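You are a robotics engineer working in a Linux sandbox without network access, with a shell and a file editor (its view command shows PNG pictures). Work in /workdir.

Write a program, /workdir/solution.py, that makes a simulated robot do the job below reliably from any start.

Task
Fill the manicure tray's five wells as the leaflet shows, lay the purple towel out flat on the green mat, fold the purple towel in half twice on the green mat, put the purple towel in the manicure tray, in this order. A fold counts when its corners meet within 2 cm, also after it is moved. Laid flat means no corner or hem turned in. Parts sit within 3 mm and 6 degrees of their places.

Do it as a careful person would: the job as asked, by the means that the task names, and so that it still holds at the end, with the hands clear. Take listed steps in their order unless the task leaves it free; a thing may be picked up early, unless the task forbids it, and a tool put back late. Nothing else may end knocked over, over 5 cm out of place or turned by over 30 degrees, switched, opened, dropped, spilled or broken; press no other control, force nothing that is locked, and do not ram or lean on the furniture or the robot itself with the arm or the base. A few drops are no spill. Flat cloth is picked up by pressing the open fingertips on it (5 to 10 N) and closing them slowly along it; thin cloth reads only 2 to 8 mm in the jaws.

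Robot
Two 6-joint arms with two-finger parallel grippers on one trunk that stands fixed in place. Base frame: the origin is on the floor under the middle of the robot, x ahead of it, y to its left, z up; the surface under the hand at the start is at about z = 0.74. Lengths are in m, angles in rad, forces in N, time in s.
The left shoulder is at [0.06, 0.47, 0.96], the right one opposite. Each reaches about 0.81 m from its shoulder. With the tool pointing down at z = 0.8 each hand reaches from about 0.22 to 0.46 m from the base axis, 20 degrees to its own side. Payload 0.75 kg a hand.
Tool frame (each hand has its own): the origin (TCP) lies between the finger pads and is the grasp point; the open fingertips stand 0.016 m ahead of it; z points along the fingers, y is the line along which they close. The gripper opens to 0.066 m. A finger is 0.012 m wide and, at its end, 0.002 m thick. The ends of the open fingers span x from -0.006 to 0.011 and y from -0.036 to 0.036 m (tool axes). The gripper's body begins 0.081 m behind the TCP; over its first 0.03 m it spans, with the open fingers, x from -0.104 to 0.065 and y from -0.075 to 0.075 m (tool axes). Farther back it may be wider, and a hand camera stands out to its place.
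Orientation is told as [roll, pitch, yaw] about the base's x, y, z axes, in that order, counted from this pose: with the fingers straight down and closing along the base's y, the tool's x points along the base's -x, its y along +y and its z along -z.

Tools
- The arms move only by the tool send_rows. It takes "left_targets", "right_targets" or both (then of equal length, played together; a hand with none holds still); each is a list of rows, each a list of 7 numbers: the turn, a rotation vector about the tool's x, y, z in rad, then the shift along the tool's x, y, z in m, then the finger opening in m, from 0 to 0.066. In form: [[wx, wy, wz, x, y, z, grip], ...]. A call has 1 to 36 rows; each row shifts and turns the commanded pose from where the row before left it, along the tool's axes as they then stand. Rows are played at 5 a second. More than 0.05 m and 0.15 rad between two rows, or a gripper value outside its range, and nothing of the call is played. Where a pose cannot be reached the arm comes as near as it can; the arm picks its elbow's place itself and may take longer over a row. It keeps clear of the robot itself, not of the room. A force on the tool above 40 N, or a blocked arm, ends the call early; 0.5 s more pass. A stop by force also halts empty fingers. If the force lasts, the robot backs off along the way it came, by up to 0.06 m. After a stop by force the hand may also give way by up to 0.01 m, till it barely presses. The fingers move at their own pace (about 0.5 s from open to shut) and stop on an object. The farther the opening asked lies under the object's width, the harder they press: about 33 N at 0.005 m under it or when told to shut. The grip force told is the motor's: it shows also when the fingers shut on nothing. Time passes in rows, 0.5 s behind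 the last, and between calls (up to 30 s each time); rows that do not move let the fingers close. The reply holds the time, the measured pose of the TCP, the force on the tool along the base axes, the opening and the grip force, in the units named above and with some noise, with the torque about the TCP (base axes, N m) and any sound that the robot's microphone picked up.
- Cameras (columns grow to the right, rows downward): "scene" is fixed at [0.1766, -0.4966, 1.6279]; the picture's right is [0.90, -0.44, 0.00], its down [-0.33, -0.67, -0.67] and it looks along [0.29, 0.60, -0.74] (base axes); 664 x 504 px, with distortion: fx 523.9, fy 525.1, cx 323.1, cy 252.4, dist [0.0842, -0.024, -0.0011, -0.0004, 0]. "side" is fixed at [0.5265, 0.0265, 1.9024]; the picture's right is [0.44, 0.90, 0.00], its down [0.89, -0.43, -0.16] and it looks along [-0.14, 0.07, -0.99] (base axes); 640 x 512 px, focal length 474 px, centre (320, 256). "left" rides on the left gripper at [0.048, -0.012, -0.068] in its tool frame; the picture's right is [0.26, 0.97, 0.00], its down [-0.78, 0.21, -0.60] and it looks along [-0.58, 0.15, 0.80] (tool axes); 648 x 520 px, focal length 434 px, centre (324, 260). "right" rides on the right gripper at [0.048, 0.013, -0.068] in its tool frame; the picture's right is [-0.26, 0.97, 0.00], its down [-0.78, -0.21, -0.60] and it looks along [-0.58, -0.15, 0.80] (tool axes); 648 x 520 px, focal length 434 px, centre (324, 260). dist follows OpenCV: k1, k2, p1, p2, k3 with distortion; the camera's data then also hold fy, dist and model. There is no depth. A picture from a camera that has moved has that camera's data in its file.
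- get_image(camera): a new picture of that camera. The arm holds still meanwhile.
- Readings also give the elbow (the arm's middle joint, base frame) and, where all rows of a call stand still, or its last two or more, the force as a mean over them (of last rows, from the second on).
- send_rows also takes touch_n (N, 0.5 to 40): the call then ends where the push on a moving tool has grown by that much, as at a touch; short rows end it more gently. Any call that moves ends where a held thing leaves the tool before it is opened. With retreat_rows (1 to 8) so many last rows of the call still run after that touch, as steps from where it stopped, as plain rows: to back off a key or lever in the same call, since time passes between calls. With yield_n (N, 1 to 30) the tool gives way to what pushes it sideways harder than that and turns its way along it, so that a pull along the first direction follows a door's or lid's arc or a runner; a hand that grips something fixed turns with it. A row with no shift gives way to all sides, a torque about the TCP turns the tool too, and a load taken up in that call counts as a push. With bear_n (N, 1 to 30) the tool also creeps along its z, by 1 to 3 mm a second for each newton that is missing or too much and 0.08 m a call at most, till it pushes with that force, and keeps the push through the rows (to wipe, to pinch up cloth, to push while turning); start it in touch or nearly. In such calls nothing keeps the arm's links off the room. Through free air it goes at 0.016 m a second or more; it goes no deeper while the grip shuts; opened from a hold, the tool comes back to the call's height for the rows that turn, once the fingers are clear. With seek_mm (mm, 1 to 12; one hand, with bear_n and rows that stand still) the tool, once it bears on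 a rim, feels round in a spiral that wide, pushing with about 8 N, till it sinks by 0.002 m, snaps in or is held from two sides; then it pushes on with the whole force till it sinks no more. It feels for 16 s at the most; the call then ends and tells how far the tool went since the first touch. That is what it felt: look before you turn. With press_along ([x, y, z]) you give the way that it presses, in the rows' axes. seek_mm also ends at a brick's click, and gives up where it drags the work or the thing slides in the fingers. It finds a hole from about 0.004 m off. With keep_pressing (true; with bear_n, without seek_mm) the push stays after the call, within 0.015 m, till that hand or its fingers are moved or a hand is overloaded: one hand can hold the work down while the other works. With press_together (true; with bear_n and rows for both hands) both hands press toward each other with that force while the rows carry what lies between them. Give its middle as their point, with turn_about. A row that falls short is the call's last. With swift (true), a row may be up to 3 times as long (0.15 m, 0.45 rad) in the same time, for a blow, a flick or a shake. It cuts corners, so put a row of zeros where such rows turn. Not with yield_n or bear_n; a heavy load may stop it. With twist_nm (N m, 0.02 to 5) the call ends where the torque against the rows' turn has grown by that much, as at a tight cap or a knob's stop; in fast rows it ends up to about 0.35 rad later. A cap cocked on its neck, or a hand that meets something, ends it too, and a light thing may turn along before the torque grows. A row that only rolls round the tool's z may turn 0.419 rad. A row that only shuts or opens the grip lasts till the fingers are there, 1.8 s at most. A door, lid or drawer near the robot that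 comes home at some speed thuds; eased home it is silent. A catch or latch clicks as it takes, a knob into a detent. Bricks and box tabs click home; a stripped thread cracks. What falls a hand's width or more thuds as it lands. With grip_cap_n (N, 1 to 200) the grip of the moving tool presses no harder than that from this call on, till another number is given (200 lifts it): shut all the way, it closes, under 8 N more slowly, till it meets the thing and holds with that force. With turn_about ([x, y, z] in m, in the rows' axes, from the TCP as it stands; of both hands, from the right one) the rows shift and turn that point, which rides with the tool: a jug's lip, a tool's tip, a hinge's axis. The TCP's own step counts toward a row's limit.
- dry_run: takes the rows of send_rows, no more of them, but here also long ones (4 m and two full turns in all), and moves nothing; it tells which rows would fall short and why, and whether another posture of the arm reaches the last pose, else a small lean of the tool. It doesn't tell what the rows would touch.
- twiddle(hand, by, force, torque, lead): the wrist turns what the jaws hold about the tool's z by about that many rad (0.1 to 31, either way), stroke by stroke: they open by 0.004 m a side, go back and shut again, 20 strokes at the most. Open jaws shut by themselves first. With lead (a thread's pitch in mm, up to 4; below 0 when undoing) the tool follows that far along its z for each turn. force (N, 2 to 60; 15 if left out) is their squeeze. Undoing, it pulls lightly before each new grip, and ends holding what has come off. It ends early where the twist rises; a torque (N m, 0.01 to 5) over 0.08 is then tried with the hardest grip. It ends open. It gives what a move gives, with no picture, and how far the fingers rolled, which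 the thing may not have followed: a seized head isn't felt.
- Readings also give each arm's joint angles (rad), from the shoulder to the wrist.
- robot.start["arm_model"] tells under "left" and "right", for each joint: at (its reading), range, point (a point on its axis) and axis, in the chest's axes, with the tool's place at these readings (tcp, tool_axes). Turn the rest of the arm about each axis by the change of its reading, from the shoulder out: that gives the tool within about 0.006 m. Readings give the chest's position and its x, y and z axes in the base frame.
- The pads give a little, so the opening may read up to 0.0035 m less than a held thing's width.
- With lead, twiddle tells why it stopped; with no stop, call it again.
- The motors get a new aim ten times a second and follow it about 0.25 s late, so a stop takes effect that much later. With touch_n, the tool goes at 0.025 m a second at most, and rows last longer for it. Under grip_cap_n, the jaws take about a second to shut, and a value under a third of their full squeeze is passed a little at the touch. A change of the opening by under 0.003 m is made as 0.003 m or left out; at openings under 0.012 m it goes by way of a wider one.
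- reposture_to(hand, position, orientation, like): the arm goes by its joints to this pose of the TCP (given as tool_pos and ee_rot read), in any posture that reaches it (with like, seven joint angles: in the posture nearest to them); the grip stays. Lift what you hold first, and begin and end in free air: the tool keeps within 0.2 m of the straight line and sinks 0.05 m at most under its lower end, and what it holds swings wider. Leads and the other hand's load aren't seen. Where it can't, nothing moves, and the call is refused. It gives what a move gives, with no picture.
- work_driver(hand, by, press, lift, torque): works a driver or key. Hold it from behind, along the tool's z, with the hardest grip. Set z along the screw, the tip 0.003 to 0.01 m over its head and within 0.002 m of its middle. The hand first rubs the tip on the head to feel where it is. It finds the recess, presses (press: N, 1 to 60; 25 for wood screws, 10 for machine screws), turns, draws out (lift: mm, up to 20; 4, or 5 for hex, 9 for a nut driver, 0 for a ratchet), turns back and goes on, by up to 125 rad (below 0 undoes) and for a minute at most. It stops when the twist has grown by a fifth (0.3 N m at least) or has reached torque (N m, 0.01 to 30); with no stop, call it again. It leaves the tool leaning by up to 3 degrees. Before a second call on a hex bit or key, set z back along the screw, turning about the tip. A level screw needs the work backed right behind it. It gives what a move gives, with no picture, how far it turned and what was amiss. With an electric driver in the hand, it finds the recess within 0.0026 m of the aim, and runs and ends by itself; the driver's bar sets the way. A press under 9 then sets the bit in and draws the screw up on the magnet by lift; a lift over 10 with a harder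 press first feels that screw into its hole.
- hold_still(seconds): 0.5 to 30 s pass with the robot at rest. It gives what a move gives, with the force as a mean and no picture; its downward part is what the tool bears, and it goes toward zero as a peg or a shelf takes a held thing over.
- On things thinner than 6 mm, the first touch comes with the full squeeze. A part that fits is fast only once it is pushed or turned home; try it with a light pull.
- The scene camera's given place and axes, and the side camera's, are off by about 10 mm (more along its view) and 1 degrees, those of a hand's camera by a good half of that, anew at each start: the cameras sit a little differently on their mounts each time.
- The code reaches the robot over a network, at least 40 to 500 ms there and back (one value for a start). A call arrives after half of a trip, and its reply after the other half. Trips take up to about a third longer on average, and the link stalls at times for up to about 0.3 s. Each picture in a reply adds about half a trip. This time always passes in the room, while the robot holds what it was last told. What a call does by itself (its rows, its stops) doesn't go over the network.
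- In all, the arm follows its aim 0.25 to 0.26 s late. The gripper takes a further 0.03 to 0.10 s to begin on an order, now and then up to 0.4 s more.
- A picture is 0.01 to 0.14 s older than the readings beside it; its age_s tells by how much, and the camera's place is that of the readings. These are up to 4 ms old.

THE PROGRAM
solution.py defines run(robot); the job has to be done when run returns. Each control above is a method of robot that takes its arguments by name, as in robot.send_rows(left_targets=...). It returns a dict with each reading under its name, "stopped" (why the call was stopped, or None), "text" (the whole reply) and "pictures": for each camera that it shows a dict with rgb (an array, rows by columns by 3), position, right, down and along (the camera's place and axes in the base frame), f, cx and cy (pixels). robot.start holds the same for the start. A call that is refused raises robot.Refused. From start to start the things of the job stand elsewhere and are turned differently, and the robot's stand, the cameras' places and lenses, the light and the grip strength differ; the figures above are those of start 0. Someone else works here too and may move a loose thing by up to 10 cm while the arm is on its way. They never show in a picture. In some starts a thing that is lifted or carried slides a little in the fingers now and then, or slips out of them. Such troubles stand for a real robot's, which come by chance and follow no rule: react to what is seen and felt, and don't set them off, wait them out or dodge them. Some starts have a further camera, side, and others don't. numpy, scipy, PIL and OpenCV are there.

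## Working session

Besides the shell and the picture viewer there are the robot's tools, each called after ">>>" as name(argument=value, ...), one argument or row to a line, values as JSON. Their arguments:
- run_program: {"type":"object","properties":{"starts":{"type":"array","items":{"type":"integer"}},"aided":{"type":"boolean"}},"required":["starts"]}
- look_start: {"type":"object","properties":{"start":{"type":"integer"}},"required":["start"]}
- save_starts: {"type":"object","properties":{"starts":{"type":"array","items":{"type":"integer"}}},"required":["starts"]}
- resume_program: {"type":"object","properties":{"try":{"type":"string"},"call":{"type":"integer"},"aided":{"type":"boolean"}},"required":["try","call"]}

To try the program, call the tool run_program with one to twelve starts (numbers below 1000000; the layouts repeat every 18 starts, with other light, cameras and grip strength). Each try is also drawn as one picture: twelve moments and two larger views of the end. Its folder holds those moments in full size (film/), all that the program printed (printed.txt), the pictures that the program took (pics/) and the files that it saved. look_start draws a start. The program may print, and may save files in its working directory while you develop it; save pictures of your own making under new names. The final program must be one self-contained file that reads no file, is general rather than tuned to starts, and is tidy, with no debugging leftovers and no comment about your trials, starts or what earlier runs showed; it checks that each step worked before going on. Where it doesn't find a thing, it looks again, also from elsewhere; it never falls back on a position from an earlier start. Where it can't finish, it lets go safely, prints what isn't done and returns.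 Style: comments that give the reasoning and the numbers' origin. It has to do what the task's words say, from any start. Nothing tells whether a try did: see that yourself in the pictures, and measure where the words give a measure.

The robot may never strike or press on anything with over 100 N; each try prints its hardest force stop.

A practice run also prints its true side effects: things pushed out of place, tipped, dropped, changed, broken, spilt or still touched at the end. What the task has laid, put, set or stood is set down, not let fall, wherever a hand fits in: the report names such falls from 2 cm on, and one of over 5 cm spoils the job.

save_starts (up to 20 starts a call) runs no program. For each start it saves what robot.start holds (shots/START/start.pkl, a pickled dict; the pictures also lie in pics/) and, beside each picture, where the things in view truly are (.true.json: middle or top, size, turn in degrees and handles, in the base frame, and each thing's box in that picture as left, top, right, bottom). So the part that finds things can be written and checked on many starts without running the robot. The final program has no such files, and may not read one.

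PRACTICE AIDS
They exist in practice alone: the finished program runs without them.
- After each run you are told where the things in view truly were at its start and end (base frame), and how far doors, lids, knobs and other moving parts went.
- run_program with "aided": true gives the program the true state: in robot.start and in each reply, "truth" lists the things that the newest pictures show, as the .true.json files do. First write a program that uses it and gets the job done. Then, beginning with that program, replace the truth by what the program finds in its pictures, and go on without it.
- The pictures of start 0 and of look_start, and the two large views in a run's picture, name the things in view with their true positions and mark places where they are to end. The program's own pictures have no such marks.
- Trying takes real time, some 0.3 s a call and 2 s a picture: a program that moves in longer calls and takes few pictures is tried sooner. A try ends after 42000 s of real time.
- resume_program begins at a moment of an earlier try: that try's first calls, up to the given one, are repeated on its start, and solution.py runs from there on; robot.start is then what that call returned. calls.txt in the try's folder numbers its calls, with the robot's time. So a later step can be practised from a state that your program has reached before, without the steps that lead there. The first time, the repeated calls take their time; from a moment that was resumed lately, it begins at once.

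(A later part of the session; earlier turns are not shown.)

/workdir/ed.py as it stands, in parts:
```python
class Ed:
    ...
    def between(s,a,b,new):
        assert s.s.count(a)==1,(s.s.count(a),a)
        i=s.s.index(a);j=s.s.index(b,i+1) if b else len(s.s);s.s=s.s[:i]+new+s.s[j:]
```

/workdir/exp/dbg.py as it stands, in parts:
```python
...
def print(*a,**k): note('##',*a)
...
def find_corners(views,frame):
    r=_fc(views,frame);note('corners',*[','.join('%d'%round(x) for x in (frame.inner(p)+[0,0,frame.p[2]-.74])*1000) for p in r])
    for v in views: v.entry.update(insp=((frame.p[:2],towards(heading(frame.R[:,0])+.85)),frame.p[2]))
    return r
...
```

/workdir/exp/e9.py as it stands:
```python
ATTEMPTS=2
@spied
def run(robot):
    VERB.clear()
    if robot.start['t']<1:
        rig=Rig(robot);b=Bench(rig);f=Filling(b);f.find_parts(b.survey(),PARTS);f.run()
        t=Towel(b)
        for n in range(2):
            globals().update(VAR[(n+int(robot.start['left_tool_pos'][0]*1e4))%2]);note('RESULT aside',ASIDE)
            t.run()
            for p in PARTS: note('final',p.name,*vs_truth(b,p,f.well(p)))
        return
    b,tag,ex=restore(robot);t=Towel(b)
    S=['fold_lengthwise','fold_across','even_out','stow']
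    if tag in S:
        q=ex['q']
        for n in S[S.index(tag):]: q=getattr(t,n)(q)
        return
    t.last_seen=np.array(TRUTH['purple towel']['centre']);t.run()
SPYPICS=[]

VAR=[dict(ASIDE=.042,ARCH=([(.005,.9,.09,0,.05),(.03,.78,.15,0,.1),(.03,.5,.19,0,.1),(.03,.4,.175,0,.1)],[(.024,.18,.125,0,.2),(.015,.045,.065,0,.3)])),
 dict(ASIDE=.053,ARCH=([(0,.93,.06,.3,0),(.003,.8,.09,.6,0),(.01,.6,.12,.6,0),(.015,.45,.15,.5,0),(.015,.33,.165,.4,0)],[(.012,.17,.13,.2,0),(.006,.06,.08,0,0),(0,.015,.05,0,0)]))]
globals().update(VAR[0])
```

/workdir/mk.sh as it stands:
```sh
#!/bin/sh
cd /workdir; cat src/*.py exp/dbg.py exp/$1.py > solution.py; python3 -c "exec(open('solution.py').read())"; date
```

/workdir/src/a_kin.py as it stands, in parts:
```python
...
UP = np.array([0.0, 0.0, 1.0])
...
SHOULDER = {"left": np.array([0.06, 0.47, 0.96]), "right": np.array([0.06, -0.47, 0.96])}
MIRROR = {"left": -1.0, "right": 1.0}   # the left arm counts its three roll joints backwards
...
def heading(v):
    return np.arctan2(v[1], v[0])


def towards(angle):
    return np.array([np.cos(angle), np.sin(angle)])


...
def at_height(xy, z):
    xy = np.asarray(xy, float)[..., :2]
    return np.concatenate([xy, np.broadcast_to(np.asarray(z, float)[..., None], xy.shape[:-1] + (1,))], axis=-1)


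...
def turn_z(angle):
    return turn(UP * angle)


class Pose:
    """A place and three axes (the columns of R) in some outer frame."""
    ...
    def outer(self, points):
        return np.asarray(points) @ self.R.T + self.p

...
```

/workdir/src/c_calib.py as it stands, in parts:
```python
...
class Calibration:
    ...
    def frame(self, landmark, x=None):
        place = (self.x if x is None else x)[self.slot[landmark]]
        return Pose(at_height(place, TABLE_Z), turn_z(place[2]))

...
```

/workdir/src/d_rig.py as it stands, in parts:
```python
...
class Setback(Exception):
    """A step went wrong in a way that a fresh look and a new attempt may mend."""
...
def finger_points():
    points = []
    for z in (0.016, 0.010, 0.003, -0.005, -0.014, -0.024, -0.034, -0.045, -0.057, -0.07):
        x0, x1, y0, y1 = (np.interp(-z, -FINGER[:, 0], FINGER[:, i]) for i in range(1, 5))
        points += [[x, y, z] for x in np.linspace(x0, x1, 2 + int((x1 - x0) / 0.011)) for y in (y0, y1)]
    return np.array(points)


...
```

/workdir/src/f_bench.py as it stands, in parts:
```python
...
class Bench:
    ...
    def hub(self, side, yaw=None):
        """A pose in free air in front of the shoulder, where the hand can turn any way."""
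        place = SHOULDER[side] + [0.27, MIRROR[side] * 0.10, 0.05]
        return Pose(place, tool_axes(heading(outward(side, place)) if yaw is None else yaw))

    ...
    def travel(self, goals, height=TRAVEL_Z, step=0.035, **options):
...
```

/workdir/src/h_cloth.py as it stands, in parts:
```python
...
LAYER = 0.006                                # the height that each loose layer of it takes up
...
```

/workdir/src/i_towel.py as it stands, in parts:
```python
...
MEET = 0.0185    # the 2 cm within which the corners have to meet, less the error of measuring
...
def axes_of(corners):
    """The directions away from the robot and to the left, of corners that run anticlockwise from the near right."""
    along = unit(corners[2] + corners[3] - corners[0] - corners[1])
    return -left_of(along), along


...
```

```bash
cd /workdir && cat src/a_kin.py; cat exp/mock.py
```

```text
import collections
import contextlib
import itertools

import cv2
import numpy as np
from scipy import ndimage
from scipy.spatial import cKDTree
from scipy.spatial.distance import cdist, pdist
from scipy.spatial.transform import Rotation

# ======================================================================================
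# Geometry and kinematics
# ======================================================================================

TABLE_Z = 0.74                          # from the robot's data sheet
MAT_Z = TABLE_Z + 0.003                 # the mat is 3 mm thick
OPEN = 0.066                            # widest opening of the jaws
TIP = 0.016                             # the fingertips stand this far ahead of the TCP
UP = np.array([0.0, 0.0, 1.0])
DOWN_POSE = np.diag([-1.0, 1.0, -1.0])  # tool axes when ee_rot reads zero

# Link lengths and joint ranges, taken from robot.start["arm_model"].
SHOULDER = {"left": np.array([0.06, 0.47, 0.96]), "right": np.array([0.06, -0.47, 0.96])}
MIRROR = {"left": -1.0, "right": 1.0}   # the left arm counts its three roll joints backwards
UPPER_ARM = np.array([0.0596, 0.0, 0.3])
FOREARM = 0.3
HAND = 0.1997
# The elbow (straight at 0.2) and the wrist (straight at 0) are kept bent, off their singularities,
# and the forearm is not rolled over.
JOINT_LOW = np.array([-3.0, -1.78, 0.30, -1.8, 0.22, -3.0])
JOINT_HIGH = np.array([3.0, 1.205, 3.05, 1.8, 2.17, 3.0])
RESERVE = np.array([0, 0, 0, 0.6, 0.06, 0.1])   # planned poses leave this much more for corrections


def unit(v):
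    v = np.asarray(v, float)
    return v / np.maximum(np.linalg.norm(v, axis=-1, keepdims=True), 1e-12)


def norm(v):
    return np.linalg.norm(v, axis=-1)


def wrap(angle, period=2 * np.pi):
    return (angle + period / 2) % period - period / 2


def heading(v):
    return np.arctan2(v[1], v[0])


def towards(angle):
    return np.array([np.cos(angle), np.sin(angle)])


def left_of(v):
    v = np.asarray(v, float)
    return np.stack([-v[..., 1], v[..., 0]], axis=-1)


def at_height(xy, z):
    xy = np.asarray(xy, float)[..., :2]
    return np.concatenate([xy, np.broadcast_to(np.asarray(z, float)[..., None], xy.shape[:-1] + (1,))], axis=-1)


def turn(rotvec):
    return cv2.Rodrigues(np.asarray(rotvec, float))[0]


def turn_of(matrix):
    return Rotation.from_matrix(matrix).as_rotvec()


def turn_z(angle):
    return turn(UP * angle)


class Pose:
    """A place and three axes (the columns of R) in some outer frame."""

    def __init__(self, p, R):
        self.p, self.R = np.array(p, float), np.array(R, float)

    def __matmul__(self, other):
        return Pose(self.p + self.R @ other.p, self.R @ other.R)

    def inv(self):
        return Pose(-self.R.T @ self.p, self.R.T)

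    def outer(self, points):
        return np.asarray(points) @ self.R.T + self.p

    def inner(self, points):
        return (np.asarray(points) - self.p) @ self.R

    def shifted(self, shift):
        return Pose(self.p + shift, self.R)

    def nudged(self, twist):
        """Turned by twist[:3] about its own origin and shifted by twist[3:], both in outer axes."""
        return Pose(self.p + twist[3:], turn(twist[:3]) @ self.R)

    def twist_to(self, other):
        return np.r_[turn_of(other.R @ self.R.T), other.p - self.p]

    def ahead(self, distance):
        return self.shifted(self.R[:, 2] * distance)

    def blend(self, other, share):
        return Pose(self.p + share * (other.p - self.p), self.R @ turn(share * turn_of(self.R.T @ other.R)))


def tool_axes(yaw, lean=0.0, lean_to=0.0):
    """Fingers down, camera facing `yaw`, then the fingertips swung by `lean` towards `lean_to`."""
    return turn(lean * np.array([np.sin(lean_to), -np.cos(lean_to), 0.0])) @ turn_z(yaw) @ DOWN_POSE


def joint_frames(side, q):
    """A point on each joint's axis, the axes, and the tool's pose, for six joint angles."""
    m = MIRROR[side]
    chain = (((0, 0, 0), (0, 0, m)), ((0, 0, 0), (0, 1, 0)), (UPPER_ARM, (0, 1, 0)),
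             ((0, 0, FOREARM), (0, 0, m)), ((0, 0, 0), (0, 1, 0)), ((0, 0, 0), (0, 0, m)))
    p, R, points, axes = SHOULDER[side], np.eye(3), [], []
    for (link, axis), angle in zip(chain, q):
        p = p + R @ link
        points.append(p)
        axes.append(R @ axis)
        R = R @ turn(np.multiply(axis, angle))
    return np.array(points), np.array(axes), Pose(p + R[:, 2] * HAND, R)


def joints_for(side, pose):
    """Elbow-up joint angles for a tool pose; beyond the arm's length, those of the straight arm."""
    w = pose.p - HAND * pose.R[:, 2] - SHOULDER[side]
    upper, crank = norm(UPPER_ARM), np.arctan2(UPPER_ARM[0], UPPER_ARM[2])
    cos_bend = np.clip((w @ w - upper ** 2 - FOREARM ** 2) / (2 * upper * FOREARM), -1, 1)
    bend, swing = np.arccos(cos_bend), heading(w)
    lift = (np.arctan2(norm(w[:2]), w[2]) - crank
            - np.arctan2(FOREARM * np.sin(bend), upper + FOREARM * cos_bend))
    R = (turn_z(swing) @ turn([0, lift + bend + crank, 0])).T @ pose.R
    m = MIRROR[side]
    return np.array([m * swing, lift, bend + crank, m * np.arctan2(R[1, 2], R[0, 2]),
                     np.arccos(np.clip(R[2, 2], -1, 1)), m * np.arctan2(R[2, 1], -R[2, 0])])


def outward(side, point):
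    """The level direction in which the arm stretches to get to a point."""
    return at_height(unit(np.asarray(point)[:2] - SHOULDER[side][:2]), 0.0)


def reachable(side, pose, spare=0.012, reserve=0.0):
    """Whether the arm gets there with `spare` metres of stretch left for corrections."""
    q = joints_for(side, pose.shifted(outward(side, pose.p) * spare))
    return bool(np.all(q > JOINT_LOW - reserve) and np.all(q < JOINT_HIGH + reserve))


def attainable(side, pose):
    """Whether a pose may be commanded. A straighter arm than this reads false forces, and its elbow may snap through."""
    return reachable(side, pose, 0.004, RESERVE)


def drawn_in(side, pose):
    """The pose, shifted towards the shoulder if the wrist would else come within 4 mm of full stretch."""
    wrist = pose.p - HAND * pose.R[:, 2] - SHOULDER[side]
    return pose.shifted(unit(wrist) * min(0.0, norm(UPPER_ARM) + FOREARM - 0.004 - norm(wrist)))


def within_reach(side, pose):
    """The pose itself, or else one that is drawn in and turned towards an easy lean as little as need be."""
    if attainable(side, pose):
        return pose
    way = outward(side, pose.p)
    swing = np.cross(pose.R[:, 2], unit(0.7 * way - UP))
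    for amount in np.linspace(0.1, 3.0, 60) ** 2:
        for back, share in ((0.05, 0.0), (0.0, 1.0), (0.035, 0.7)):
            nearer = pose.nudged(np.r_[swing * min(share * amount, 1.2), -way * back * amount])
            if attainable(side, nearer):
                return nearer
    return joint_frames(side, np.clip(joints_for(side, pose), JOINT_LOW, JOINT_HIGH))[2]
from dev import *
import time,sys,traceback
exec(lib());ATTEMPTS=1
np.set_printoptions(precision=3,suppress=True,linewidth=200)
class Fake:
    class Refused(Exception): pass
    def __init__(s,st):
        s.start=st;s.r={k:v for k,v in st.items() if k!='pictures'};s.p={k:read_pose(st,k) for k in SHOULDER};s.t=0;s.worst={};s.tag=''
    def send_rows(s,**kw):
        n=0;T={k:kw[k+'_targets'] for k in SHOULDER if k+'_targets' in kw};n=len(next(iter(T.values())))
        tag='/'.join(f.name for f in traceback.extract_stack()[1:-3])[-45:]
        for i in range(n):
            for k in T:
                r=np.array(T[k][i]);assert norm(r[:3])<=.15 and norm(r[3:6])<=.05 and 0<=r[6]<=.066,r
                q0=joints_for(k,s.p[k]);s.p[k]=s.p[k]@Pose(r[3:6],turn(r[:3]));s.r[k+'_width']=max(r[6],.008)
                q=joints_for(k,s.p[k])
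                for nm,val,lim in(('room',B.room(k,s.p[k],r[6],['tray'],True),.004),('jump',-abs(q-q0).max(),-.7),('reach',reachable(k,s.p[k],-.004,RESERVE+.01)*1.,.5),('apart',B.apart(k,s.p[k],s.p[OTHER[k]]),.04)):
                    if val<lim: s.worst[nm,k,tag]=min(s.worst.get((nm,k,tag),9),round(float(val),3))
                s.r[k+'_joint angles']=np.insert(q,2,0);s.r[k+'_tool_pos']=s.p[k].p;s.r[k+'_ee_rot']=Rotation.from_matrix(s.p[k].R@DOWN_POSE).as_euler('xyz')
        s.t+=n/5+.6;s.r['stopped']=None;return dict(s.r)
    def get_image(s,camera): return s.start
def shape(P):
    f=Footprint.__new__(Footprint);f.views=[];f.z=MAT_Z;f.grid=Grid(*WORK_AREA,.002);m=np.zeros(f.grid.shape,np.uint8)
    cv2.fillPoly(m,[f.grid.cells(np.array(P)).round().astype(np.int32)],1);f.mask=m>0;f.area=m.sum()*4e-6;f.middle=f.grid.xy[f.mask].mean(0);f.outline=f.grid.points(outlines(f.mask,1.)[0][0]);return f
def box(x0,x1,y0,y1): return shape([[x0,y0],[x1,y0],[x1,y1],[x0,y1]])
Bench.register=Bench.tray_in_place=lambda s,v:True
MM=[]
def find_corners(v,f): return np.array([f.p,f.p+[MM.pop(0),0,.01]])
Footprint.covers0=Footprint.covers;Footprint.covers=lambda s,p:s.covers0(p) if np.ndim(p)>1 else False
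_cp=Hands.close_posts
def cp(s,k,p,w):
    r=_cp(s,k,p,w);R=[(t@s.rig.cal.mount[k]).p-p for t in r]
    if os.environ.get('V')=='2' and p[1]>.35:print(p,w,[[(s.bench.viewpoint(k,p,heading(w)+o,d,0) is not None)*1 for d in (.17,.2,.24,.3)] for o in np.arange(-1.6,1.7,.4)],s.bench.gap(p[None],['tray'],False))
    if os.environ.get('V'):print('   posts',k,*['az%d el%d d%d;'%(np.degrees(wrap(heading(-x)-heading(w))),np.degrees(np.arcsin(unit(x)[2])),norm(x)*1000) for x in R])
    return r
Hands.close_posts=cp
if 'ARCH' in globals():
    exec('VAR='+open('exp/e9.py').read().split('VAR=')[1]);globals().update(VAR[int(os.environ.get('A',0))])
for st_i in map(int,os.environ['S'].split()):
    st,seen=load(st_i);rb=Fake(st);rig=Rig(rb);B=Bench(rig);t0=time.time()
    mx,my=seen['green matT']['top'][:2];tr=seen['manicure tray']
    rig.cal.put('mat',np.array([mx,my,0]));rig.cal.put('tray',np.r_[tr['centre'][:2],np.radians(tr['yaw'])])
    B.places={p:B.tray@p.well for p in PARTS}
    T=Towel(B);T.last_seen=np.array(seen['purple towel']['centre']);far=min(mx+.146,.685);y=my-.01;e=my-.185;x1=max(mx-.025,.46);sg=(-1)**st_i
    W=np.array([[.06,.24],[-.15,.05],[-.11,.01],[-.17,-.07],[.06,-.22]])*[1,sg]+[mx,.04]
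    Footprint.hem_share=lambda s,a,b:float(min(norm(a-W[3]),norm(b-W[3]))<.02 or s.area>.1)
    c=B.tray.outer([[x,yy,0] for x,yy in((-.105,-.1),(.043,-.1),(.043,.1),(-.105,.1))])[:,:2]
    Q=[shape(np.array(seen['purple towel']['corners'])[:,:2]),shape(W),box(far-.26,far,y-.198,y+.198),box(far-.293,far,y-.198,y+.198),box(x1-.137,x1+.01,my-.19,my+.213),box(x1-.137,x1+.01,e,e+.2),box(x1-.127,x1+.02,e+.03,e+.23),shape(c)]
    x=T.open_ground[0]
    Q2=[shape([[x,.03*g],[x-.08,-.07*g],[x,-.25*g],[x+.08,-.07*g]]) for g in(1,-1)]+[box(x1-.137,x1+.01,e,e+.2)]*4
    def see(spots,d=.4,z=0): T.hands.glance(np.array(spots),[],d);return Q.pop(0)
    def see_end(p,r,z=0): T.hands.glance(round_about(p,r),[],.28);return Q2.pop(0)
    T.see=see;T.see_end=see_end;L=[.36,.47];h0=T.hang
    def hang(k):
        try:h0(k)
        except Setback as ex: assert 'hang' in str(ex),ex
        return L.pop(0)
    T.hang=hang;MM[:]=[.02,.01,.01]
    try: T.stow(*T.even_out(T.fold_across(T.fold_lengthwise(T.lay_flat()))))
    except Exception: print(traceback.format_exc()[-700:])
    print('start',st_i,mx,my,'t %.0f cpu %.0f'%(rb.t,time.time()-t0))
    for k,v in rb.worst.items(): print('   ',*k,v)
```

```bash
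cd /workdir && cat > exp/vc.py <<'EOF'
import re,glob,os,numpy as np
from scipy.spatial.distance import pdist
norm=lambda v:np.linalg.norm(v,axis=-1)
def est(F):
    if len(F)==0: return 99,None
    high=F[F[:,2]>F[:,2].max()-4];top=high[high[:,:2].sum(1).argmax()]
    off=(F-top)[:,:2]
    rest=F[(norm(off)>10)|(off.sum(1)<-3)][:,:2]
    if not len(rest): return 99,None
    second=rest[:,1].max()+6*(np.ptp(rest,axis=0).max()<4)
    A0=np.array([rest[:,0].mean()+5,rest[:,1].min()+second-top[1]+18])
    return pdist(np.vstack([rest,top[:2],A0])).max(),A0
for d in sorted(glob.glob('runs/*')):
    if d[5:8]<os.environ.get('FROM','065') or not os.path.exists(d+'/notes.txt'): continue
    for l in open(d+'/notes.txt'):
        if 'SPREAD' in l: T=np.array([c.split(',') for c in l.split('|')[1].split()],int);tag=l.split()[4]
        if '] corners' in l:
            F=np.array([c.split(',') for c in l.split('corners')[1].split()],float).reshape(-1,3)
            e,A0=est(F)
            if pdist(T[:,:2]).max()<27 or e<22: print(d[5:].replace('start',''),tag,'true %.0f est %.1f raw %.1f'%(pdist(T[:,:2]).max(),e,pdist(F[:,:2]).max() if len(F)>1 else 0),len(F),'A0',T[0,:2],A0 if A0 is None else A0.round())
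EOF
python3 - < exp/vc.py
```

```text
065_11 fold2 true 19 est 16.8 raw 16.8 3 A0 [ 8 14] [ 6. 14.]
065_11 stow true 90 est 15.6 raw 17.9 4 A0 [87 19] [ 6. 15.]
065_14 fold2 true 15 est 17.1 raw 17.1 3 A0 [1 7] [6. 6.]
065_14 stow true 17 est 17.0 raw 17.0 3 A0 [ 6 17] [12. 13.]
065_17 fold2 true 15 est 14.6 raw 15.8 3 A0 [9 8] [ 3. 15.]
065_17 fold2 true 18 est 19.9 raw 20.2 4 A0 [7 7] [4. 4.]
065_28 fold2 true 16 est 16.0 raw 16.0 3 A0 [7 7] [5. 8.]
065_28 stow true 15 est 14.9 raw 14.9 3 A0 [ 9 13] [ 8. 10.]
065_32 fold2 true 18 est 19.2 raw 20.0 5 A0 [0 6] [5. 7.]
065_32 even true 12 est 14.1 raw 15.3 4 A0 [ 1 10] [ 4. 13.]
065_32 stow true 16 est 14.9 raw 10.0 2 A0 [ 3 16] [ 8. 12.]
065_34 fold2 true 22 est 22.8 raw 22.8 5 A0 [ 1 19] [ 5. 21.]
065_34 fold2 true 23 est 24.6 raw 28.0 6 A0 [ 2 12] [6. 9.]
065_34 even true 21 est 14.9 raw 11.2 2 A0 [ 2 24] [ 9. 16.]
065_34 stow true 25 est 24.5 raw 20.1 4 A0 [-2 24] [12. 24.]
065_7 fold2 true 24 est 26.6 raw 26.6 4 A0 [7 0] [ 8. -3.]
065_7 fold2 true 17 est 17.0 raw 17.0 2 A0 [ 8 11] [ 6. 12.]
065_7 stow true 15 est 13.0 raw 12.4 2 A0 [ 1 16] [ 5. 12.]
066_36 fold2 true 18 est 17.1 raw 17.1 3 A0 [4 7] [ 3. 10.]
066_36 stow true 21 est 15.1 raw 15.1 2 A0 [16  5] [3. 7.]
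066_36 fold2 true 19 est 17.7 raw 17.7 2 A0 [7 4] [3. 7.]
066_38 fold2 true 16 est 16.1 raw 16.1 3 A0 [ 5 12] [ 8. 13.]
066_40 fold2 true 27 est 30.6 raw 26.9 3 A0 [ 8 -3] [10. -6.]
066_41 fold2 true 15 est 14.6 raw 14.6 2 A0 [5 7] [ 3. 11.]
066_41 fold2 true 15 est 50.8 raw 14.1 4 A0 [3 5] [14. 52.]
066_41 stow true 13 est 15.8 raw 14.2 2 A0 [-1 10] [ 3. 16.]
066_42 fold2 true 18 est 19.8 raw 19.8 3 A0 [12  3] [4. 7.]
066_42 fold2 true 18 est 20.8 raw 22.7 4 A0 [ 5 11] [ 9. 12.]
066_42 fold2 true 22 est 19.1 raw 19.1 2 A0 [15  4] [ 4. 13.]
```

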